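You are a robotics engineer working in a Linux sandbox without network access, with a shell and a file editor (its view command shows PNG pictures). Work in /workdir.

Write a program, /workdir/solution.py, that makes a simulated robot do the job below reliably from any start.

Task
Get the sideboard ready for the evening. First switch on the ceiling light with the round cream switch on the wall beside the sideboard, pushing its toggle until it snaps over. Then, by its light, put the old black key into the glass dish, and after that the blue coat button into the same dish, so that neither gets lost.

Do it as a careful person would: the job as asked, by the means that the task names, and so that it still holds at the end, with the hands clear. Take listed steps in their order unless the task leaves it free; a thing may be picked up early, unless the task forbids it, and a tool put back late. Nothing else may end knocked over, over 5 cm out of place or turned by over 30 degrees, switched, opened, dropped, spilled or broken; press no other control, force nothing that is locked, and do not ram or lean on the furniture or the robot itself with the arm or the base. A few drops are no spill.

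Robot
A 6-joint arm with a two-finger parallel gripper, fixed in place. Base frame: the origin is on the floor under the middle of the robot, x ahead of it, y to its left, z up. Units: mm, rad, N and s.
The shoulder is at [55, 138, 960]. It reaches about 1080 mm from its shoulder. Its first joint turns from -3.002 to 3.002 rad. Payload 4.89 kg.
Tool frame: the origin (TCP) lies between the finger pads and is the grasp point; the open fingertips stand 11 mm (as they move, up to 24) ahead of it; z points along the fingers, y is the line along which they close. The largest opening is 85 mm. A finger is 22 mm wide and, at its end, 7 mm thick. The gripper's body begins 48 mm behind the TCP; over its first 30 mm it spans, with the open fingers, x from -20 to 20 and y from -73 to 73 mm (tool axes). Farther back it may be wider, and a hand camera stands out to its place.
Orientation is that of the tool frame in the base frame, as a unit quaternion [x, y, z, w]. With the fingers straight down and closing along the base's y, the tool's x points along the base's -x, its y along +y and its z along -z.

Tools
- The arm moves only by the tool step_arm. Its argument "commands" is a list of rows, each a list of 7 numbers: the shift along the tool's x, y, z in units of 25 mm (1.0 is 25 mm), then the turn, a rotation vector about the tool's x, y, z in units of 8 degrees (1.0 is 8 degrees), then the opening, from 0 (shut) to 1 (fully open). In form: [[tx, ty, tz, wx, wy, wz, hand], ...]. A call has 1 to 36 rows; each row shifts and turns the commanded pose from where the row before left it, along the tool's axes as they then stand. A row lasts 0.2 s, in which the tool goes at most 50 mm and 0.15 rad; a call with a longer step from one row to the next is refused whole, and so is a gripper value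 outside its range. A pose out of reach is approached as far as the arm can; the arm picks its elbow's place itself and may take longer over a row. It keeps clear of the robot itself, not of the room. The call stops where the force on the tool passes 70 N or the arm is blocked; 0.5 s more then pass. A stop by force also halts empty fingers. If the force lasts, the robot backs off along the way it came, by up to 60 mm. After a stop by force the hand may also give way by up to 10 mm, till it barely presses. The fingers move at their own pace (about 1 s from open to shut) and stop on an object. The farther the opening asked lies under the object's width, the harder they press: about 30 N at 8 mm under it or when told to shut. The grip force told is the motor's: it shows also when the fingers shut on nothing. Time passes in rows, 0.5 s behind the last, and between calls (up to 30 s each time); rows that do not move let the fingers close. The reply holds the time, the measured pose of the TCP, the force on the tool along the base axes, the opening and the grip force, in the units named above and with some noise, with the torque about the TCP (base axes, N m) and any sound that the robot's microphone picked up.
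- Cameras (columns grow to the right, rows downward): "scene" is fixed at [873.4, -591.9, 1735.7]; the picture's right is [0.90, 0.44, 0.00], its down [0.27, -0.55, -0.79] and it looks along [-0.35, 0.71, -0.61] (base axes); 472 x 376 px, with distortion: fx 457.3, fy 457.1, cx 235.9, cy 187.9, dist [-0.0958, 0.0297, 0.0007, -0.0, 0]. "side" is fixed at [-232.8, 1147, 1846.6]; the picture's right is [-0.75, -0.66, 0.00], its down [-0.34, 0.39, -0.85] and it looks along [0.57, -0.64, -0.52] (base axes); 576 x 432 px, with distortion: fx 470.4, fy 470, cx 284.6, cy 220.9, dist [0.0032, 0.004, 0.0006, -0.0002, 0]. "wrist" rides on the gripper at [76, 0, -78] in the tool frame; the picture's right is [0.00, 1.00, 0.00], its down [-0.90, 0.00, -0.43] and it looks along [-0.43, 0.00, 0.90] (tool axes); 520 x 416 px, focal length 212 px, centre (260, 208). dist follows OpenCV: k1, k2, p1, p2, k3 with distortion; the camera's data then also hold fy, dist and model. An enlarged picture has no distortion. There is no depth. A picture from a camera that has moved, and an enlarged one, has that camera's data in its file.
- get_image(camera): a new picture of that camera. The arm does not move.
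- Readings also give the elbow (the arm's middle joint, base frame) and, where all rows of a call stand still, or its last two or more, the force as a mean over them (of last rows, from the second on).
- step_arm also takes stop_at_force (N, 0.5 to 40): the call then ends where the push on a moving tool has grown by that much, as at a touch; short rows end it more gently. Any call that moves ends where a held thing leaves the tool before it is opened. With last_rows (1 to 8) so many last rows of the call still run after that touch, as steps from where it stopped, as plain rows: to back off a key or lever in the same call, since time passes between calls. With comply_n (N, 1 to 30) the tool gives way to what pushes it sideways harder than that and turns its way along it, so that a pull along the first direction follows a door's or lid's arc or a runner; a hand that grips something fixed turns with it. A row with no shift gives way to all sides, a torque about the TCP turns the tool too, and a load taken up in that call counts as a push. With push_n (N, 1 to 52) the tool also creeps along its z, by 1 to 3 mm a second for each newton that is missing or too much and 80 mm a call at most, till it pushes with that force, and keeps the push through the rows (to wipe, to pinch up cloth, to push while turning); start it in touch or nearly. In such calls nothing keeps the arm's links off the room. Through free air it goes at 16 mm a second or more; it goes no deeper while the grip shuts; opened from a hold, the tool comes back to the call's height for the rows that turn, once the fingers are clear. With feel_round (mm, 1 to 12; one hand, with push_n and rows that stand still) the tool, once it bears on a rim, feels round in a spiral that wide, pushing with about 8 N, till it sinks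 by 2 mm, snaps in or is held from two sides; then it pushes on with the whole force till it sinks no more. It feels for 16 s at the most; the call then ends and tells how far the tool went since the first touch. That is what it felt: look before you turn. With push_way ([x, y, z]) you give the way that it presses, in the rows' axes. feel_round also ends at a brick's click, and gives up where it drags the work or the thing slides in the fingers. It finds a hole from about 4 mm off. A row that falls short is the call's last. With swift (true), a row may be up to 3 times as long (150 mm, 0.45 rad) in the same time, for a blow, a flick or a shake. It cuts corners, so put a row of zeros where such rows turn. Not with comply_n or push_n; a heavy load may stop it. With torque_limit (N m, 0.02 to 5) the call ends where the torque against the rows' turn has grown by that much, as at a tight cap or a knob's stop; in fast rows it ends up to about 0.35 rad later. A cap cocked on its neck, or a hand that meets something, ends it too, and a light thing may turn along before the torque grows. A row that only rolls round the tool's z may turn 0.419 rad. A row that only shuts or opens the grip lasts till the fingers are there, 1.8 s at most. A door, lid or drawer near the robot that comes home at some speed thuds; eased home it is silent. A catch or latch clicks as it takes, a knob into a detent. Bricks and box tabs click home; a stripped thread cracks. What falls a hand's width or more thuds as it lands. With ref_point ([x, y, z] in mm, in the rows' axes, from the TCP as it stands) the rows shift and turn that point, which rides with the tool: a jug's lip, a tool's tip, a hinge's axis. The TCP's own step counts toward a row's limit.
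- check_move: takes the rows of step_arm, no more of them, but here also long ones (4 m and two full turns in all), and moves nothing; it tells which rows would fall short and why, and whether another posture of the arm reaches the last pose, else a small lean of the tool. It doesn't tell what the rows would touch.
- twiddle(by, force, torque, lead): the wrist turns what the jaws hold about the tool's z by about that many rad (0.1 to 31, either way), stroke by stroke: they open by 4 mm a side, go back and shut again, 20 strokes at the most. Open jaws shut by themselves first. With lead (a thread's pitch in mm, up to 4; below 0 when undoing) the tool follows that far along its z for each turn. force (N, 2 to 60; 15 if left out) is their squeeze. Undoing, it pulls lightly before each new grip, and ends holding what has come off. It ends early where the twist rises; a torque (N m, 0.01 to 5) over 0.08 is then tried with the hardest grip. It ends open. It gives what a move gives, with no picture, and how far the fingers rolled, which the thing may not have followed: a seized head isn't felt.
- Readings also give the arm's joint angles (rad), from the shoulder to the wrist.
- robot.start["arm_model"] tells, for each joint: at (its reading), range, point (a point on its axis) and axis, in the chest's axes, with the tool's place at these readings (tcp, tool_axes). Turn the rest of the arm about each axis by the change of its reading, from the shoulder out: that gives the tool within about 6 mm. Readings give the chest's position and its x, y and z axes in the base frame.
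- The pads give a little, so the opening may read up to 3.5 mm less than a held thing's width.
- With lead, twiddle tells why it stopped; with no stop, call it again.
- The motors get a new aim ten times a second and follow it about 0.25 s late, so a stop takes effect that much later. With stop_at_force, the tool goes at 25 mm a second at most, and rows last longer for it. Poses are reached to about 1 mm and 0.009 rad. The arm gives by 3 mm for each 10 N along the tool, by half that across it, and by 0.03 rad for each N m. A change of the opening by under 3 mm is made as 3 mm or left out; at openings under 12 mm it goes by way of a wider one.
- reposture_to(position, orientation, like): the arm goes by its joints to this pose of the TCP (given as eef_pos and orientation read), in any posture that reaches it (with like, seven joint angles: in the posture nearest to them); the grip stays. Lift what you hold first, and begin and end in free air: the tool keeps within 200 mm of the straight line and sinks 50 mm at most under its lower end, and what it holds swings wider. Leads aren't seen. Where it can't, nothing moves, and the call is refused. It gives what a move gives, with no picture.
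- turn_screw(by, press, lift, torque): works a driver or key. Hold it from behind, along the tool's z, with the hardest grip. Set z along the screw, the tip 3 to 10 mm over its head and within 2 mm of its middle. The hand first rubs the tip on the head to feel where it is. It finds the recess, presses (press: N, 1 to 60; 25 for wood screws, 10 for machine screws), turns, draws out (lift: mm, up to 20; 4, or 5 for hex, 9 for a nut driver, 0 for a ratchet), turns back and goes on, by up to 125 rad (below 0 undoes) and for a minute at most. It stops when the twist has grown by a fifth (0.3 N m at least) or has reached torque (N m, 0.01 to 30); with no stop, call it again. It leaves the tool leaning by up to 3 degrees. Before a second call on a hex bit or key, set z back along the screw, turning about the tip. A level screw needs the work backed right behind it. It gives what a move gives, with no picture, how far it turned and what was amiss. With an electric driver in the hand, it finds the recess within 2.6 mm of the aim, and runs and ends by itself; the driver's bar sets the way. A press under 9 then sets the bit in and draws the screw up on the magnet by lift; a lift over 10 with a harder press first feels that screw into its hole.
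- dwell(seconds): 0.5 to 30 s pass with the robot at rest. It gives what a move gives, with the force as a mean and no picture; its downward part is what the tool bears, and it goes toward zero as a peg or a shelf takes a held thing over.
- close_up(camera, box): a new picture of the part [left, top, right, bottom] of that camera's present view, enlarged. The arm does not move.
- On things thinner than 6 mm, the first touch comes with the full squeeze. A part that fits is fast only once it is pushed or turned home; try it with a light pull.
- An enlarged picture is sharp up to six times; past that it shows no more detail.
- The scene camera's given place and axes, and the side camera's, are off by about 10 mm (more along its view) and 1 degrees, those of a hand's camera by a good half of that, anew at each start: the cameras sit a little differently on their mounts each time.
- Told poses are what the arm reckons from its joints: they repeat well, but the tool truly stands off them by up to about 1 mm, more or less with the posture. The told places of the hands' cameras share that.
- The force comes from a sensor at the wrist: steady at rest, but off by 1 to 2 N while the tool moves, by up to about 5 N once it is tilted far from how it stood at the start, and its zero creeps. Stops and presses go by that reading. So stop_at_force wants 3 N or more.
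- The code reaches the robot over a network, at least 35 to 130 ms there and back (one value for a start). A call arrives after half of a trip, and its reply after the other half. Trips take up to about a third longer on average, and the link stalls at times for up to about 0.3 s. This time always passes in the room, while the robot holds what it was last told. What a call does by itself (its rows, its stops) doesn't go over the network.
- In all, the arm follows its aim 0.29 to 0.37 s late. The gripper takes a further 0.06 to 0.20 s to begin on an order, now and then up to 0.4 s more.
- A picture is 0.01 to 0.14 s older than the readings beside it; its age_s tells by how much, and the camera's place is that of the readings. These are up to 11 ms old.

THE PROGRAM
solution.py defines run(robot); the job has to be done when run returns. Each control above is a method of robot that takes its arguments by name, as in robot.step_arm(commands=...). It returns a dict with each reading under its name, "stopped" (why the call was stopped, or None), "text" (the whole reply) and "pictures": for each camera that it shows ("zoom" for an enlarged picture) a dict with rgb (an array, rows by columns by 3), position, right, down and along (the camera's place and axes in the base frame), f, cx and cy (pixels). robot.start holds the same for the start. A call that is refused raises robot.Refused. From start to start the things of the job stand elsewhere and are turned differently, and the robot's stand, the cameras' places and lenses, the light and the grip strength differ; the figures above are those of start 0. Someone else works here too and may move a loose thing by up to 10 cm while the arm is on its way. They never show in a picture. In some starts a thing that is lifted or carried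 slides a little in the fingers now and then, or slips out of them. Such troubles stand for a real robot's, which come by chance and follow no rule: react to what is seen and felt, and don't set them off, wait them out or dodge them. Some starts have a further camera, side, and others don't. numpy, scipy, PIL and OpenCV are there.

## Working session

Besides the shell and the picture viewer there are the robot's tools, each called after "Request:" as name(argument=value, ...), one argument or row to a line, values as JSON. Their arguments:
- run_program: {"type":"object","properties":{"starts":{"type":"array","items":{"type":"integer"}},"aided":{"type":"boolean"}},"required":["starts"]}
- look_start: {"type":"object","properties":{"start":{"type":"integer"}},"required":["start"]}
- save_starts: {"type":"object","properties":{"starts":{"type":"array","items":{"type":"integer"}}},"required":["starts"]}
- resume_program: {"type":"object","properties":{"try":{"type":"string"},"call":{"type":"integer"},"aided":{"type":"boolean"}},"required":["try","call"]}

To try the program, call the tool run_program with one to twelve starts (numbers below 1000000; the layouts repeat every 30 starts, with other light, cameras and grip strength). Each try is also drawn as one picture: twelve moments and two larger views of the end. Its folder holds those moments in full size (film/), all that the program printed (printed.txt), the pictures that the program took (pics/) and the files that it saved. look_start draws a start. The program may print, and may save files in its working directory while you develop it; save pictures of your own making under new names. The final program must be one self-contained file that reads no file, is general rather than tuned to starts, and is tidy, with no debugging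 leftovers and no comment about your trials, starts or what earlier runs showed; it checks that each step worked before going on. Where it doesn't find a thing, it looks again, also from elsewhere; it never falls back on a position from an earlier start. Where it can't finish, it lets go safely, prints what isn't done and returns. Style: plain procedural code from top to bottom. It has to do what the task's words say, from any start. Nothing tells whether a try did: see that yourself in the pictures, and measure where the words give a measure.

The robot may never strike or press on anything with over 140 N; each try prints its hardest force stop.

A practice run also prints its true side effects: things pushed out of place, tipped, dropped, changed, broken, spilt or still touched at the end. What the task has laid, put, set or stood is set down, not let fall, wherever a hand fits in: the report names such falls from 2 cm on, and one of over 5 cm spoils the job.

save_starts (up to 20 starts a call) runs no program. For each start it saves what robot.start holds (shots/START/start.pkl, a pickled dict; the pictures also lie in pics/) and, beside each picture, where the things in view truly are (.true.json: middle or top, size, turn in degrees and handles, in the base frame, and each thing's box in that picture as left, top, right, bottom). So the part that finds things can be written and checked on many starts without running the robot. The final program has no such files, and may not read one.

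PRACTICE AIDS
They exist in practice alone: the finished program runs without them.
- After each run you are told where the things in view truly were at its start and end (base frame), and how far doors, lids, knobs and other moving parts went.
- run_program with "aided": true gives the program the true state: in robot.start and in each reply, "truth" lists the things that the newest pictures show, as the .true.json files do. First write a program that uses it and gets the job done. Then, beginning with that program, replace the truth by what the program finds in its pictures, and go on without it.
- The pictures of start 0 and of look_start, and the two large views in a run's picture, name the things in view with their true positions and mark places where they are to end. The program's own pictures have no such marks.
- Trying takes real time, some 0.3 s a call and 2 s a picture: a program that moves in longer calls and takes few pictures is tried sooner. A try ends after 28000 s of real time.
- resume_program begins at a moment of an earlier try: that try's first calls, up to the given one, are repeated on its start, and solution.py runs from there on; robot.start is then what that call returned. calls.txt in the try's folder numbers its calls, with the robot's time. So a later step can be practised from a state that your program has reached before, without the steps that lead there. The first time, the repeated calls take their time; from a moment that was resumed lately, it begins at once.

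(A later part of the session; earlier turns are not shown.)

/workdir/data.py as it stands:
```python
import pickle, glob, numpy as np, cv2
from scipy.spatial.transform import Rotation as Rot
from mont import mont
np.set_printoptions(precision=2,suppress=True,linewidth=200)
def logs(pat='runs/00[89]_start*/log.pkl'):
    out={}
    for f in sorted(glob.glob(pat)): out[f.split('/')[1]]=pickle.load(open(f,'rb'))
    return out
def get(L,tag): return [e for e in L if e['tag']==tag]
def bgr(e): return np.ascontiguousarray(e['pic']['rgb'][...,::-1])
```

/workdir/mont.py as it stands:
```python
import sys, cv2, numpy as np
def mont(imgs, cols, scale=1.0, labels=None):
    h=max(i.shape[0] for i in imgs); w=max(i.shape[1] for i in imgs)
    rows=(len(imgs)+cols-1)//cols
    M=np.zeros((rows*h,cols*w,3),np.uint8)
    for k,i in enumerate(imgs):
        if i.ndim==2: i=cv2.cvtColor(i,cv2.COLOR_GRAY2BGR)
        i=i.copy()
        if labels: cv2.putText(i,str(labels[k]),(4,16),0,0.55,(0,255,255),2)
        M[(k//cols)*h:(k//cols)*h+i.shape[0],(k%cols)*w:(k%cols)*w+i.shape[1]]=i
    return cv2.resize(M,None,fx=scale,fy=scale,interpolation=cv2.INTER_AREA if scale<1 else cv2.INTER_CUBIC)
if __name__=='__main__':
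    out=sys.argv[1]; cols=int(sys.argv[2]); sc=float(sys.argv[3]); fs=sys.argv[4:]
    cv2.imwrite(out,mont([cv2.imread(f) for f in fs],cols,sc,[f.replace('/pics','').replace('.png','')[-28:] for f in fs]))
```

```bash
cd /workdir; cp core.py solution.py; for s in 1020 1022 1025 1026; do echo == $s; grep -E "BIAS|SLIDE|lay_down/(feel|set_op)|Trying|INHAND" runs/041_start$s/log.txt | cut -c1-150; done; grep -B6 -A3 "Trying" runs/041_start1020/log.txt | cut -c1-150
```

```text
== 1020
INHAND [ 0.2 -0.  21.6] 0.14665913321553628
Trying again: stopped in row 4: the held thing left the tool; the commanded pose is now the measured one.
INHAND [ 0.6  0.  21.4] 0.5960217453123747
SLIDE [0. 0. 0.]
BIAS -1
  100 lay_down/feel 138.7 [635.4 298.7 921. ] w 31.8 34.0 F [-0.1, 0.1, 0.2] row 5: the force on the tool changed by 
Trying again: stopped in row 1: the held thing left the tool; the commanded pose is now the measured one.
INHAND [ 0.4  0.  22.1] 0.0
Trying again: stopped in row 3: the held thing left the tool; the commanded pose is now the measured one.
INHAND [ 0.6 -0.  22.1] 0.0
  179 lay_down/feel 244.8 [624.8 329.  911.6] w 28.0 17.4 F [0.3, 0.0, 0.9] row 6: the force on the tool changed by 
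  185 lay_down/feel 250.7 [621.9 334.7 911. ] w 28.0 17.1 F [-0.3, 0.1, -0.3] row 6: the force on the tool changed by 
  191 lay_down/feel 256.5 [628.7 324.9 910.4] w 28.0 17.9 F [0.4, 0.0, 0.5] row 6: the force on the tool changed by 
  197 lay_down/feel 263.2 [619.5 339.2 895. ] w 28.0 17.2 F [0.4, 0.1, 0.0] row 12: the force on the tool changed b 
  198 lay_down/set_opening 264.9 [619.1 339.6 895.3] w 38.5 0.0 F [0.3, -0.2, 0.2]  
== 1022
INHAND [ 0.4  0.  21.4] 1.6607624278472597
SLIDE [0. 0. 0.]
BIAS 1
  67 lay_down/feel 86.4 [600.7 322.7 915.9] w 32.0 38.4 F [-0.3, -0.2, 1.3] row 7: the force on the tool changed by 
SLIDE [0. 0. 0.]
BIAS 1
  73 lay_down/feel 93.8 [594.7 323.1 900.5] w 32.0 38.8 F [-0.1, -0.4, 1.3] row 12: the force on the tool changed b 
  74 lay_down/set_opening 95.5 [594.6 323.  900.6] w 42.0 0.0 F [-0.2, -0.5, 0.6]  
INHAND [ 0.5 -0.  22.1] 0.0
  106 lay_down/feel 140.4 [586.2 356.8 889.3] w 27.5 18.2 F [0.4, -0.9, 0.8] row 13: the force on the tool changed b 
  107 lay_down/set_opening 142.3 [585.7 357.  889.8] w 38.4 0.0 F [0.5, -0.4, 1.5]  
== 1025
INHAND [ 0.   0.  21.5] 0.427063442361402
SLIDE [0. 0. 0.]
BIAS 1
  67 lay_down/feel 87.9 [603.3 291.3 914.6] w 32.0 21.7 F [0.0, -0.1, 0.3] row 7: the force on the tool changed by 
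SLIDE [0. 0. 0.]
BIAS 1
  73 lay_down/feel 95.3 [600.8 285.1 898.6] w 32.0 21.9 F [-0.2, -0.1, 0.9] row 13: the force on the tool changed b 
  74 lay_down/set_opening 97.0 [600.8 285.2 898.6] w 41.9 0.0 F [0.0, 0.1, 0.4]  
INHAND [ 1.  -0.  22.2] 0.0
  106 lay_down/feel 141.0 [624.7 261.8 887.7] w 26.8 18.9 F [0.2, 1.0, 0.9] row 14: the force on the tool changed b 
  107 lay_down/set_opening 142.5 [624.8 262.  888. ] w 37.6 0.0 F [1.0, 1.3, 1.5]  
== 1026
INHAND [ 0.4 -0.  21.4] 0.5493621467660189
SLIDE [0. 0. 0.]
BIAS 1
  67 lay_down/feel 89.2 [550.3 336.5 913.7] w 32.0 31.4 F [-0.1, -0.4, 0.3] row 7: the force on the tool changed by 
SLIDE [0. 0. 0.]
BIAS 1
  73 lay_down/feel 97.1 [545.8 331.2 896. ] w 32.0 31.5 F [-0.5, 0.0, 1.2] row 14: the force on the tool changed b 
  74 lay_down/set_opening 98.8 [545.8 331.1 896. ] w 41.9 0.1 F [0.0, 0.2, 0.6]  
INHAND [-0.4  0.  21.8] 0.0
  106 lay_down/feel 145.0 [565.2 306.3 886.5] w 26.4 19.1 F [-0.3, 0.2, 0.7] row 14: the force on the tool changed b 
  107 lay_down/set_opening 146.7 [565.2 306.4 887. ] w 38.3 0.0 F [-0.4, 0.8, 1.5]  
  58 put_in_dish/pick_up 70.8 [520.3 689.8 888.3] w 48.3 0.2 F [-0.2, 0.0, 0.4]  
  59 pick_up/feel 73.0 [520.2 689.8 871.4] w 48.3 0.4 F [-0.4, -0.1, 0.9] row 8: the force on the tool changed by 
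  60 pick_up/set_opening 74.9 [520.1 689.6 873.1] w 31.8 37.8 F [0.0, -0.3, 3.9]  
  61 put_in_dish/pick_up 75.8 [519.8 689.5 878.9] w 31.8 37.4 F [0.1, -0.1, -0.6]  
INHAND [ 0.2 -0.  21.6] 0.14665913321553628
  62 bring_over_dish/carry 77.3 [520.5 690.1 930.3] w 0.0 5.8 F [-0.2, 0.2, -0.6] row 4: the held thing left the tool; th 
Trying again: stopped in row 4: the held thing left the tool; the commanded pose is now the measured one.
  64 let_go/rise 79.2 [520.2 689.9 954.2] w 0.0 30.8 F [-0.1, -0.2, 0.2]  
  65 let_go/rise 80.8 [ 520.4  690.4 1035.4] w 0.0 30.8 F [0.0, -0.3, -0.4]  
  66 let_go/set_opening 83.3 [ 520.4  690.4 1035.3] w 85.0 0.0 F [-0.3, -0.2, -0.8]  
--
SLIDE [0. 0. 0.]
BIAS -1
  99 put_in_dish/lay_down 137.1 [636.1 298.8 929.6] w 31.8 33.7 F [0.6, 0.3, -0.4]  
  100 lay_down/feel 138.7 [635.4 298.7 921. ] w 31.8 34.0 F [-0.1, 0.1, 0.2] row 5: the force on the tool changed by 
  101 bring_over_dish/carry 139.6 [635.4 298.6 928.6] w 31.8 34.4 F [0.3, -0.1, -1.1]  
  102 bring_over_dish/carry 140.4 [641.6 303.8 929.2] w 4.5 0.9 F [0.1, -0.4, -0.5] row 1: the held thing left the tool; th 
Trying again: stopped in row 1: the held thing left the tool; the commanded pose is now the measured one.
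  104 let_go/rise 142.6 [641.  303.4 954.3] w 0.0 30.3 F [-0.2, -0.2, -0.7]  
  105 let_go/rise 144.1 [ 626.   303.9 1034.7] w 0.0 30.9 F [-0.3, 0.1, -0.5]  
  106 let_go/set_opening 146.6 [ 626.2  303.9 1034.5] w 85.0 0.1 F [0.3, -0.2, -0.7]  
--
  137 put_in_dish/pick_up 187.7 [580.2 146.  888. ] w 44.4 0.1 F [0.1, 0.0, 0.1]  
  138 pick_up/feel 189.9 [580.5 145.8 871.8] w 44.4 0.1 F [-0.1, 0.2, 0.6] row 8: the force on the tool changed by 
  139 pick_up/set_opening 192.2 [580.3 145.8 873.6] w 27.6 17.6 F [-1.0, 0.0, 4.9]  
  140 put_in_dish/pick_up 193.1 [580.4 145.9 879.6] w 27.6 18.0 F [0.1, -0.1, -0.6]  
INHAND [ 0.4  0.  22.1] 0.0
  141 bring_over_dish/carry 194.3 [580.2 145.9 922.2] w 22.0 0.1 F [0.2, 0.1, -0.7] row 3: the held thing left the tool; th 
Trying again: stopped in row 3: the held thing left the tool; the commanded pose is now the measured one.
  143 let_go/rise 196.4 [579.6 145.9 954.6] w 24.8 0.0 F [0.0, 0.0, -0.9]  
  144 let_go/rise 197.9 [ 580.4  145.9 1035. ] w 24.8 0.1 F [0.0, -0.1, -0.4]  
  145 let_go/set_opening 200.0 [ 580.5  145.9 1034.8] w 84.7 0.0 F [0.6, 0.0, -0.4]  
```

```bash
cd /workdir; sed -n '/ 106 let_go/,/ 137 put/p' runs/041_start1020/log.txt | grep -E "FIND|GRIP" | cut -c1-150; cat > t32.py <<'E'
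from data import *
L=pickle.load(open('runs/041_start1020/log.pkl','rb'))
S=[e for e in L if e['n']>95]
for e in S: 
    t=e['truth']; print(e['n'],e['tag'],t['old key']['centre'],t['old key']['yaw'],t['old key']['tilt'],t['old key'].get('foot_top_z'),t['glass dish']['centre'])
P=[e for e in S if e['n']>170][:6]
cv2.imwrite('v/a.png',mont([bgr(e) for e in P],3,1,[e['n'] for e in P]))
E
python t32.py
```

```text
FIND dish None 4 0.79 [641.3 303.8 887.6] yaw 0 tilt 0 ERR [-0.7  0.8 -3.4] -77.0 0
FIND key 9.0 4 0.72 [633.  295.1 874.9] yaw -147 tilt 20 ERR [ 0.   0.1 -3.6] -147.0 21
FIND dish None 2 0.91 [640.2 303.2 887.8] yaw 0 tilt 0 ERR [-1.8  0.2 -3.2] -77.0 0
FIND key 9.0 2 0.84 [631.6 295.1 875.4] yaw -147 tilt 21 ERR [-1.4  0.1 -3.1] -147.0 21
FIND button 5.0 4 0.79 [580.8 145.7 848.4] yaw 0 tilt 0 ERR [ 0.8  0.7 -4.1] 131.0 0
FIND button 5.0 2 0.85 [580.3 145.7 847.3] yaw 0 tilt 0 ERR [ 0.3  0.7 -5.2] 131.0 0
GRIP [580.3 145.7 868.6] z [-0.  0.] swivel 0
GRIP [580.3 145.7 868.6] z [-0.  0.] swivel 0
FIND button 5.0 1 0.92 [580.  145.7 849.1] yaw 0 tilt 0 ERR [-0.   0.7 -3.4] 131.0 0
GRIP [580.  145.7 868.6] z [-0.  0.] swivel 0
98 lay_down bring_over_dish [641.0, 304.0, 907.0] -141.0 1 [902.0, 912.0] [642.0, 303.0, 870.0]
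109 locate survey [633.0, 295.0, 878.0] -147.0 21 [855.0, 902.0] [642.0, 303.0, 870.0]
112 locate survey [633.0, 295.0, 878.0] -147.0 21 [855.0, 902.0] [642.0, 303.0, 870.0]
115 locate survey [633.0, 295.0, 878.0] -147.0 21 [855.0, 902.0] [642.0, 303.0, 870.0]
118 locate survey [633.0, 295.0, 878.0] -147.0 21 [855.0, 902.0] [642.0, 303.0, 870.0]
121 locate inspect [633.0, 295.0, 878.0] -147.0 21 [855.0, 902.0] [642.0, 303.0, 870.0]
124 locate inspect [633.0, 295.0, 878.0] -147.0 21 [855.0, 902.0] [642.0, 303.0, 870.0]
127 locate inspect [633.0, 295.0, 878.0] -147.0 21 [855.0, 902.0] [642.0, 303.0, 870.0]
130 locate inspect [633.0, 295.0, 878.0] -147.0 21 [855.0, 902.0] [642.0, 303.0, 870.0]
136 put_in_dish pick_up [633.0, 295.0, 878.0] -147.0 21 [855.0, 902.0] [642.0, 303.0, 870.0]
148 locate survey [633.0, 295.0, 878.0] -147.0 21 [855.0, 902.0] [642.0, 303.0, 870.0]
151 locate survey [633.0, 295.0, 878.0] -147.0 21 [855.0, 902.0] [642.0, 303.0, 870.0]
154 locate survey [633.0, 295.0, 878.0] -147.0 21 [855.0, 902.0] [642.0, 303.0, 870.0]
157 locate survey [633.0, 295.0, 878.0] -147.0 21 [855.0, 902.0] [642.0, 303.0, 870.0]
160 locate inspect [633.0, 295.0, 878.0] -147.0 21 [855.0, 902.0] [642.0, 303.0, 870.0]
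163 locate inspect [633.0, 295.0, 878.0] -147.0 21 [855.0, 902.0] [642.0, 303.0, 870.0]
169 put_in_dish pick_up [633.0, 295.0, 878.0] -147.0 21 [855.0, 902.0] [642.0, 303.0, 870.0]
177 lay_down bring_over_dish [627.0, 305.0, 879.0] -163.0 21 [855.0, 903.0] [642.0, 303.0, 870.0]
183 lay_down bring_over_dish [628.0, 304.0, 879.0] -162.0 21 [855.0, 902.0] [642.0, 303.0, 870.0]
189 lay_down bring_over_dish [630.0, 301.0, 878.0] -162.0 21 [855.0, 902.0] [642.0, 303.0, 870.0]
195 lay_down bring_over_dish [630.0, 301.0, 878.0] -162.0 21 [855.0, 902.0] [642.0, 303.0, 870.0]
205 put_in_dish inspect [628.0, 304.0, 878.0] -164.0 21 [855.0, 902.0] [641.0, 306.0, 870.0]
208 put_in_dish inspect [628.0, 304.0, 878.0] -164.0 21 [855.0, 902.0] [641.0, 306.0, 870.0]
```

View /workdir/v/a.png

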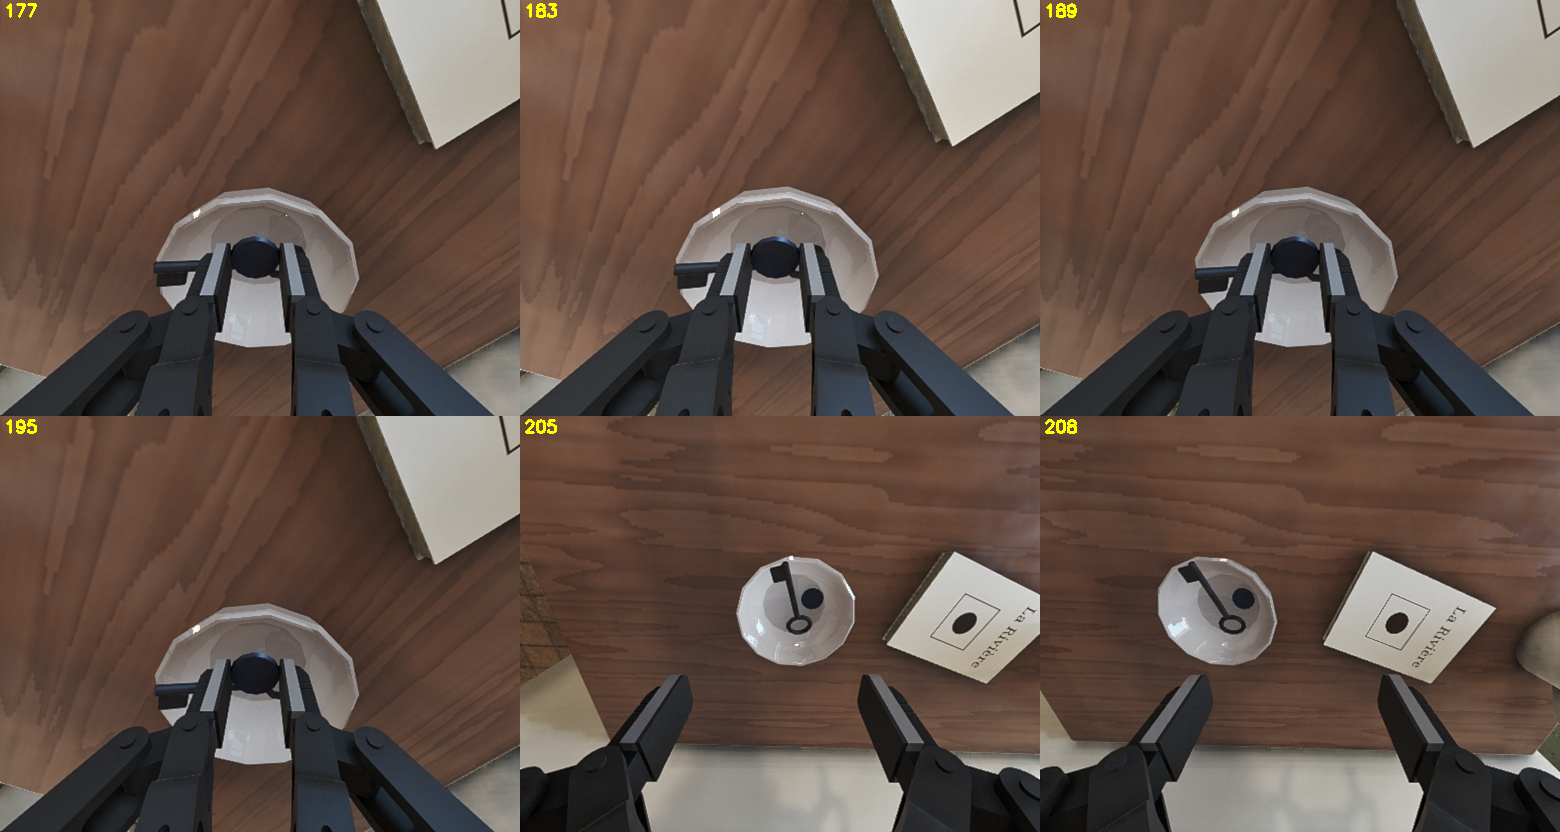

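```bash
cd /workdir; cp core.py solution.py; cp core.py core_v5.py; cmp core.py solution.py && wc -l solution.py
```

```text
815 solution.py
```

Request:
run_program(
  starts=[1030,1031,1032,1033,1034,1035,1036,1037,1038,1039],
)

```text
start 1030: the program ran to its end; ended at 273 s after 182 calls; force stops 0; side effects: none; picture: runs/042_start1030/film.png
truly, at the start (base frame, mm): kitchen light switch middle [834.0, -150.0, 1257.0], turned to 0.0 degrees (shut 0.0, open 48.0); old key middle [509.0, 757.0, 854.0], turned -57.0 degrees; glass dish middle [570.0, 423.0, 870.0], turned -90.0 degrees; coat button middle [538.0, 177.0, 852.0], turned 1.0 degrees
truly, at the end (base frame, mm): kitchen light switch middle [834.0, -150.0, 1243.0], turned to 48.0 degrees (shut 0.0, open 48.0); old key middle [570.0, 424.0, 877.0], turned -19.0 degrees; glass dish middle [570.0, 424.0, 870.0], turned -90.0 degrees; coat button middle [581.0, 448.0, 857.0], turned -80.0 degrees; book middle [605.0, 583.0, 858.0], turned -20.0 degrees; enamel jug middle [650.0, 800.0, 920.0], turned 180.0 degrees; Timbres drawer middle [770.0, 505.0, 1341.0], slid to 0.0 (shut 0.0, open 107.0); Boutons drawer middle [770.0, 655.0, 1341.0], slid to 0.0 (shut 0.0, open 107.0); Bouchons drawer middle [770.0, 355.0, 1341.0], slid to 0.0 (shut 0.0, open 107.0)
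truly, parts that move: kitchen light switch turns from 0 (shut) to 48 (open) degrees: 0 at the start, 0 to 48 on the way, 48 at the end; Graines drawer slides from 0 (shut) to 107 (open) mm: 0 at the start, 0 to 0 on the way, 0 at the end; Bouchons drawer slides from 0 (shut) to 107 (open) mm: 0 at the start, 0 to 0 on the way, 0 at the end; Timbres drawer slides from 0 (shut) to 107 (open) mm: 0 at the start, 0 to 0 on the way, 0 at the end; Boutons drawer slides from 0 (shut) to 107 (open) mm: 0 at the start, 0 to 0 on the way, 0 at the end
Trying again: the key is no longer where it was.
Trying again: stopped in row 5: the held thing left the tool; the commanded pose is now the measured one.
Done: the light is on, and the key and the button lie in the dish.

start 1031: the program ran to its end; ended at 152 s after 111 calls; force stops 0; side effects: none; picture: runs/042_start1031/film.png
truly, at the start (base frame, mm): kitchen light switch middle [884.0, -150.0, 1257.0], turned to 0.0 degrees (shut 0.0, open 48.0); old key middle [494.0, 827.0, 854.0], turned -164.0 degrees; glass dish middle [579.0, 376.0, 870.0], turned -103.0 degrees; coat button middle [581.0, 219.0, 852.0], turned -46.0 degrees
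truly, at the end (base frame, mm): kitchen light switch middle [884.0, -150.0, 1243.0], turned to 48.0 degrees (shut 0.0, open 48.0); old key middle [579.0, 377.0, 876.0], turned -169.0 degrees; glass dish middle [579.0, 377.0, 870.0], turned -104.0 degrees; coat button middle [573.0, 402.0, 857.0], turned 33.0 degrees; book middle [655.0, 580.0, 858.0], turned -20.0 degrees; right sideboard drawer middle [629.0, 282.0, 721.0], slid to 0.0 (shut 0.0, open 274.0); left sideboard drawer middle [628.0, 658.0, 721.0], slid to 0.0 (shut 0.0, open 274.0); enamel jug middle [700.0, 800.0, 920.0], turned -180.0 degrees; Timbres drawer middle [820.0, 505.0, 1341.0], slid to 0.0 (shut 0.0, open 107.0); Bouchons drawer middle [820.0, 355.0, 1341.0], slid to 0.0 (shut 0.0, open 107.0)
truly, parts that move: kitchen light switch turns from 0 (shut) to 48 (open) degrees: 0 at the start, 0 to 48 on the way, 48 at the end; Graines drawer slides from 0 (shut) to 107 (open) mm: 0 at the start, 0 to 0 on the way, 0 at the end; Bouchons drawer slides from 0 (shut) to 107 (open) mm: 0 at the start, 0 to 0 on the way, 0 at the end; right sideboard drawer slides from 0 (shut) to 274 (open) mm: 0 at the start, 0 to 0 on the way, 0 at the end; Timbres drawer slides from 0 (shut) to 107 (open) mm: 0 at the start, 0 to 0 on the way, 0 at the end; Boutons drawer slides from 0 (shut) to 107 (open) mm: 0 at the start, 0 to 0 on the way, 0 at the end; left sideboard drawer slides from 0 (shut) to 274 (open) mm: 0 at the start, 0 to 0 on the way, 0 at the end
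Done: the light is on, and the key and the button lie in the dish.

start 1032: the program ran to its end; ended at 210 s after 154 calls; force stops 0; side effects: none; picture: runs/042_start1032/film.png
truly, at the start (base frame, mm): kitchen light switch middle [834.0, -150.0, 1257.0], turned to 0.0 degrees (shut 0.0, open 48.0); old key middle [423.0, 709.0, 854.0], turned 42.0 degrees; glass dish middle [580.0, 347.0, 870.0], turned 88.0 degrees; coat button middle [592.0, 235.0, 852.0], turned 1.0 degrees
truly, at the end (base frame, mm): kitchen light switch middle [834.0, -150.0, 1243.0], turned to 48.0 degrees (shut 0.0, open 48.0); old key middle [582.0, 346.0, 876.0], turned 25.0 degrees; glass dish middle [581.0, 346.0, 870.0], turned 89.0 degrees; coat button middle [592.0, 322.0, 857.0], turned -72.0 degrees; book middle [670.0, 530.0, 858.0], turned -20.0 degrees
truly, parts that move: kitchen light switch turns from 0 (shut) to 48 (open) degrees: 0 at the start, 0 to 48 on the way, 48 at the end; Graines drawer slides from 0 (shut) to 107 (open) mm: 0 at the start, 0 to 0 on the way, 0 at the end
Trying again: stopped in row 7: the held thing left the tool; the commanded pose is now the measured one.
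Done: the light is on, and the key and the button lie in the dish.

start 1033: the program ran to its end; ended at 154 s after 112 calls; force stops 0; side effects: none; picture: runs/042_start1033/film.png
truly, at the start (base frame, mm): kitchen light switch middle [834.0, -200.0, 1257.0], turned to 0.0 degrees (shut 0.0, open 48.0); old key middle [496.0, 704.0, 854.0], turned 143.0 degrees; glass dish middle [573.0, 279.0, 870.0], turned 74.0 degrees; coat button middle [595.0, 156.0, 852.0], turned 86.0 degrees; Graines drawer middle [770.0, 155.0, 1341.0], slid to 0.0 (shut 0.0, open 107.0); clay pot middle [790.0, 180.0, 1457.0], turned -90.0 degrees; Bouchons drawer middle [770.0, 305.0, 1341.0], slid to 0.0 (shut 0.0, open 107.0)
truly, at the end (base frame, mm): kitchen light switch middle [834.0, -200.0, 1243.0], turned to 48.0 degrees (shut 0.0, open 48.0); old key middle [575.0, 281.0, 877.0], turned 72.0 degrees; glass dish middle [574.0, 281.0, 870.0], turned 75.0 degrees; coat button middle [597.0, 273.0, 857.0], turned 47.0 degrees; book middle [645.0, 480.0, 858.0], turned -20.0 degrees; right sideboard drawer middle [579.0, 232.0, 721.0], slid to 0.0 (shut 0.0, open 274.0); Bouchons drawer middle [770.0, 305.0, 1341.0], slid to 0.0 (shut 0.0, open 107.0); Timbres drawer middle [770.0, 455.0, 1341.0], slid to 0.0 (shut 0.0, open 107.0); Graines drawer middle [770.0, 155.0, 1341.0], slid to 0.0 (shut 0.0, open 107.0); left sideboard drawer middle [578.0, 608.0, 721.0], slid to 0.0 (shut 0.0, open 274.0)
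truly, parts that move: kitchen light switch turns from 0 (shut) to 48 (open) degrees: 0 at the start, 0 to 48 on the way, 48 at the end; Graines drawer slides from 0 (shut) to 107 (open) mm: 0 at the start, 0 to 0 on the way, 0 at the end; Bouchons drawer slides from 0 (shut) to 107 (open) mm: 0 at the start, 0 to 0 on the way, 0 at the end; right sideboard drawer slides from 0 (shut) to 274 (open) mm: 0 at the start, 0 to 0 on the way, 0 at the end; Timbres drawer slides from 0 (shut) to 107 (open) mm: 0 at the start, 0 to 0 on the way, 0 at the end; Boutons drawer slides from 0 (shut) to 107 (open) mm: 0 at the start, 0 to 0 on the way, 0 at the end; left sideboard drawer slides from 0 (shut) to 274 (open) mm: 0 at the start, 0 to 0 on the way, 0 at the end
Done: the light is on, and the key and the button lie in the dish.

start 1034: the program ran to its end; ended at 157 s after 111 calls; force stops 0; side effects: none; picture: runs/042_start1034/film.png
truly, at the start (base frame, mm): kitchen light switch middle [884.0, -150.0, 1257.0], turned to 0.0 degrees (shut 0.0, open 48.0); old key middle [487.0, 722.0, 854.0], turned -125.0 degrees; glass dish middle [638.0, 326.0, 870.0], turned -114.0 degrees; coat button middle [669.0, 195.0, 852.0], turned 78.0 degrees
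truly, at the end (base frame, mm): kitchen light switch middle [884.0, -150.0, 1243.0], turned to 48.0 degrees (shut 0.0, open 48.0); old key middle [638.0, 327.0, 876.0], turned -152.0 degrees; glass dish middle [637.0, 327.0, 870.0], turned -114.0 degrees; coat button middle [625.0, 349.0, 857.0], turned 177.0 degrees; book middle [688.0, 530.0, 858.0], turned -20.0 degrees; Bouchons drawer middle [820.0, 355.0, 1341.0], slid to 0.0 (shut 0.0, open 107.0); Timbres drawer middle [820.0, 505.0, 1341.0], slid to 0.0 (shut 0.0, open 107.0); enamel jug middle [700.0, 800.0, 920.0], turned -180.0 degrees; Graines drawer middle [820.0, 205.0, 1341.0], slid to 0.0 (shut 0.0, open 107.0)
truly, parts that move: kitchen light switch turns from 0 (shut) to 48 (open) degrees: 0 at the start, 0 to 48 on the way, 48 at the end; Graines drawer slides from 0 (shut) to 107 (open) mm: 0 at the start, 0 to 0 on the way, 0 at the end; Bouchons drawer slides from 0 (shut) to 107 (open) mm: 0 at the start, 0 to 0 on the way, 0 at the end; Timbres drawer slides from 0 (shut) to 107 (open) mm: 0 at the start, 0 to 0 on the way, 0 at the end; Boutons drawer slides from 0 (shut) to 107 (open) mm: 0 at the start, 0 to 0 on the way, 0 at the end
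Done: the light is on, and the key and the button lie in the dish.

start 1035: the program ran to its end; ended at 193 s after 139 calls; force stops 0; side effects: none; picture: runs/042_start1035/film.png
truly, at the start (base frame, mm): kitchen light switch middle [834.0, -150.0, 1257.0], turned to 0.0 degrees (shut 0.0, open 48.0); old key middle [496.0, 793.0, 854.0], turned -158.0 degrees; glass dish middle [570.0, 419.0, 870.0], turned -90.0 degrees; coat button middle [632.0, 223.0, 852.0], turned 167.0 degrees
truly, at the end (base frame, mm): kitchen light switch middle [834.0, -150.0, 1243.0], turned to 48.0 degrees (shut 0.0, open 48.0); old key middle [570.0, 422.0, 877.0], turned -161.0 degrees; glass dish middle [570.0, 420.0, 870.0], turned -91.0 degrees; coat button middle [561.0, 443.0, 857.0], turned -105.0 degrees; book middle [605.0, 579.0, 858.0], turned -20.0 degrees; enamel jug middle [650.0, 800.0, 920.0], turned -180.0 degrees; left sideboard drawer middle [578.0, 658.0, 721.0], slid to 0.0 (shut 0.0, open 274.0); right sideboard drawer middle [579.0, 282.0, 721.0], slid to 0.0 (shut 0.0, open 274.0); Timbres drawer middle [770.0, 505.0, 1341.0], slid to 0.0 (shut 0.0, open 107.0); Bouchons drawer middle [770.0, 355.0, 1341.0], slid to 0.0 (shut 0.0, open 107.0); Boutons drawer middle [770.0, 655.0, 1341.0], slid to 0.0 (shut 0.0, open 107.0)
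truly, parts that move: kitchen light switch turns from 0 (shut) to 48 (open) degrees: 0 at the start, 0 to 48 on the way, 48 at the end; Graines drawer slides from 0 (shut) to 107 (open) mm: 0 at the start, 0 to 0 on the way, 0 at the end; Bouchons drawer slides from 0 (shut) to 107 (open) mm: 0 at the start, 0 to 0 on the way, 0 at the end; right sideboard drawer slides from 0 (shut) to 274 (open) mm: 0 at the start, 0 to 0 on the way, 0 at the end; Timbres drawer slides from 0 (shut) to 107 (open) mm: 0 at the start, 0 to 0 on the way, 0 at the end; Boutons drawer slides from 0 (shut) to 107 (open) mm: 0 at the start, 0 to 0 on the way, 0 at the end; left sideboard drawer slides from 0 (shut) to 274 (open) mm: 0 at the start, 0 to 0 on the way, 0 at the end
Trying again: the key is no longer where it was.
Done: the light is on, and the key and the button lie in the dish.

start 1036: the program ran to its end; ended at 153 s after 111 calls; force stops 0; side effects: none; picture: runs/042_start1036/film.png
truly, at the start (base frame, mm): kitchen light switch middle [834.0, -100.0, 1257.0], turned to 0.0 degrees (shut 0.0, open 48.0); old key middle [488.0, 836.0, 854.0], turned -139.0 degrees; glass dish middle [532.0, 390.0, 870.0], turned -176.0 degrees; coat button middle [633.0, 216.0, 852.0], turned -115.0 degrees; Graines drawer middle [770.0, 255.0, 1341.0], slid to 0.0 (shut 0.0, open 107.0)
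truly, at the end (base frame, mm): kitchen light switch middle [834.0, -100.0, 1243.0], turned to 48.0 degrees (shut 0.0, open 48.0); old key middle [532.0, 391.0, 877.0], turned -152.0 degrees; glass dish middle [532.0, 390.0, 870.0], turned -176.0 degrees; coat button middle [522.0, 415.0, 857.0], turned -19.0 degrees; book middle [650.0, 580.0, 858.0], turned -20.0 degrees; right sideboard drawer middle [579.0, 332.0, 721.0], slid to 0.0 (shut 0.0, open 274.0); left sideboard drawer middle [579.0, 708.0, 721.0], slid to 0.0 (shut 0.0, open 274.0); Bouchons drawer middle [770.0, 405.0, 1341.0], slid to 0.0 (shut 0.0, open 107.0); Timbres drawer middle [770.0, 555.0, 1341.0], slid to 0.0 (shut 0.0, open 107.0); enamel jug middle [650.0, 850.0, 920.0], turned 180.0 degrees
truly, parts that move: kitchen light switch turns from 0 (shut) to 48 (open) degrees: 0 at the start, 0 to 48 on the way, 48 at the end; Graines drawer slides from 0 (shut) to 107 (open) mm: 0 at the start, 0 to 0 on the way, 0 at the end; Bouchons drawer slides from 0 (shut) to 107 (open) mm: 0 at the start, 0 to 0 on the way, 0 at the end; right sideboard drawer slides from 0 (shut) to 274 (open) mm: 0 at the start, 0 to 0 on the way, 0 at the end; Timbres drawer slides from 0 (shut) to 107 (open) mm: 0 at the start, 0 to 0 on the way, 0 at the end; Boutons drawer slides from 0 (shut) to 107 (open) mm: 0 at the start, 0 to 0 on the way, 0 at the end; left sideboard drawer slides from 0 (shut) to 274 (open) mm: 0 at the start, 0 to 0 on the way, 0 at the end
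Done: the light is on, and the key and the button lie in the dish.

start 1037: the program ran to its end; ended at 150 s after 111 calls; force stops 0; side effects: none; picture: runs/042_start1037/film.png
truly, at the start (base frame, mm): kitchen light switch middle [834.0, -150.0, 1257.0], turned to 0.0 degrees (shut 0.0, open 48.0); old key middle [419.0, 719.0, 854.0], turned -96.0 degrees; glass dish middle [560.0, 311.0, 870.0], turned 76.0 degrees; coat button middle [573.0, 187.0, 852.0], turned 90.0 degrees
truly, at the end (base frame, mm): kitchen light switch middle [834.0, -150.0, 1243.0], turned to 48.0 degrees (shut 0.0, open 48.0); old key middle [560.0, 311.0, 877.0], turned -138.0 degrees; glass dish middle [560.0, 311.0, 870.0], turned 76.0 degrees; coat button middle [577.0, 292.0, 857.0], turned 21.0 degrees; book middle [653.0, 530.0, 858.0], turned -20.0 degrees; Bouchons drawer middle [770.0, 355.0, 1341.0], slid to 0.0 (shut 0.0, open 107.0); Graines drawer middle [770.0, 205.0, 1341.0], slid to 0.0 (shut 0.0, open 107.0); Timbres drawer middle [770.0, 505.0, 1341.0], slid to 0.0 (shut 0.0, open 107.0)
truly, parts that move: kitchen light switch turns from 0 (shut) to 48 (open) degrees: 0 at the start, 0 to 48 on the way, 48 at the end; Graines drawer slides from 0 (shut) to 107 (open) mm: 0 at the start, 0 to 0 on the way, 0 at the end; Bouchons drawer slides from 0 (shut) to 107 (open) mm: 0 at the start, 0 to 0 on the way, 0 at the end; Timbres drawer slides from 0 (shut) to 107 (open) mm: 0 at the start, 0 to 0 on the way, 0 at the end; Boutons drawer slides from 0 (shut) to 107 (open) mm: 0 at the start, 0 to 0 on the way, 0 at the end
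Done: the light is on, and the key and the button lie in the dish.

start 1038: the program ran to its end; ended at 210 s after 144 calls; force stops 0; side effects: none; picture: runs/042_start1038/film.png
truly, at the start (base frame, mm): kitchen light switch middle [834.0, -150.0, 1257.0], turned to 0.0 degrees (shut 0.0, open 48.0); old key middle [493.0, 797.0, 854.0], turned 137.0 degrees; glass dish middle [586.0, 371.0, 870.0], turned 156.0 degrees; coat button middle [638.0, 184.0, 852.0], turned -86.0 degrees
truly, at the end (base frame, mm): kitchen light switch middle [834.0, -150.0, 1243.0], turned to 48.0 degrees (shut 0.0, open 48.0); old key middle [587.0, 373.0, 877.0], turned 163.0 degrees; glass dish middle [586.0, 372.0, 870.0], turned 155.0 degrees; coat button middle [592.0, 396.0, 857.0], turned -30.0 degrees; book middle [605.0, 570.0, 858.0], turned -20.0 degrees; right sideboard drawer middle [579.0, 282.0, 721.0], slid to 0.0 (shut 0.0, open 274.0); Timbres drawer middle [770.0, 505.0, 1341.0], slid to 0.0 (shut 0.0, open 107.0); left sideboard drawer middle [578.0, 658.0, 721.0], slid to 0.0 (shut 0.0, open 274.0); enamel jug middle [650.0, 800.0, 920.0], turned -180.0 degrees; Bouchons drawer middle [770.0, 355.0, 1341.0], slid to 0.0 (shut 0.0, open 107.0); Boutons drawer middle [770.0, 655.0, 1341.0], slid to 0.0 (shut 0.0, open 107.0); Graines drawer middle [770.0, 205.0, 1341.0], slid to 0.0 (shut 0.0, open 107.0)
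truly, parts that move: kitchen light switch turns from 0 (shut) to 48 (open) degrees: 0 at the start, 0 to 48 on the way, 48 at the end; Graines drawer slides from 0 (shut) to 107 (open) mm: 0 at the start, 0 to 0 on the way, 0 at the end; Bouchons drawer slides from 0 (shut) to 107 (open) mm: 0 at the start, 0 to 0 on the way, 0 at the end; right sideboard drawer slides from 0 (shut) to 274 (open) mm: 0 at the start, 0 to 0 on the way, 0 at the end; Timbres drawer slides from 0 (shut) to 107 (open) mm: 0 at the start, 0 to 0 on the way, 0 at the end; Boutons drawer slides from 0 (shut) to 107 (open) mm: 0 at the start, 0 to 0 on the way, 0 at the end; left sideboard drawer slides from 0 (shut) to 274 (open) mm: 0 at the start, 0 to 0 on the way, 0 at the end
Trying again: stopped in row 4: the held thing left the tool; the commanded pose is now the measured one.
Done: the light is on, and the key and the button lie in the dish.

start 1039: the program ran to its end; ended at 187 s after 139 calls; force stops 0; side effects: none; picture: runs/042_start1039/film.png
truly, at the start (base frame, mm): kitchen light switch middle [834.0, -150.0, 1257.0], turned to 0.0 degrees (shut 0.0, open 48.0); old key middle [436.0, 727.0, 854.0], turned 70.0 degrees; glass dish middle [634.0, 345.0, 870.0], turned -68.0 degrees; coat button middle [588.0, 189.0, 852.0], turned -22.0 degrees
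truly, at the end (base frame, mm): kitchen light switch middle [834.0, -150.0, 1243.0], turned to 48.0 degrees (shut 0.0, open 48.0); old key middle [634.0, 344.0, 877.0], turned 35.0 degrees; glass dish middle [634.0, 344.0, 870.0], turned -68.0 degrees; coat button middle [653.0, 326.0, 857.0], turned -78.0 degrees; book middle [605.0, 559.0, 858.0], turned -20.0 degrees; right sideboard drawer middle [579.0, 282.0, 721.0], slid to 0.0 (shut 0.0, open 274.0); Bouchons drawer middle [770.0, 355.0, 1341.0], slid to 0.0 (shut 0.0, open 107.0); Timbres drawer middle [770.0, 505.0, 1341.0], slid to 0.0 (shut 0.0, open 107.0); Graines drawer middle [770.0, 205.0, 1341.0], slid to 0.0 (shut 0.0, open 107.0); left sideboard drawer middle [578.0, 658.0, 721.0], slid to 0.0 (shut 0.0, open 274.0); enamel jug middle [650.0, 800.0, 920.0], turned -180.0 degrees
truly, parts that move: kitchen light switch turns from 0 (shut) to 48 (open) degrees: 0 at the start, 0 to 48 on the way, 48 at the end; Graines drawer slides from 0 (shut) to 107 (open) mm: 0 at the start, 0 to 0 on the way, 0 at the end; Bouchons drawer slides from 0 (shut) to 107 (open) mm: 0 at the start, 0 to 0 on the way, 0 at the end; right sideboard drawer slides from 0 (shut) to 274 (open) mm: 0 at the start, 0 to 0 on the way, 0 at the end; Timbres drawer slides from 0 (shut) to 107 (open) mm: 0 at the start, 0 to 0 on the way, 0 at the end; Boutons drawer slides from 0 (shut) to 107 (open) mm: 0 at the start, 0 to 0 on the way, 0 at the end; left sideboard drawer slides from 0 (shut) to 274 (open) mm: 0 at the start, 0 to 0 on the way, 0 at the end
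Trying again: the button is no longer where it was.
Done: the light is on, and the key and the button lie in the dish.
```

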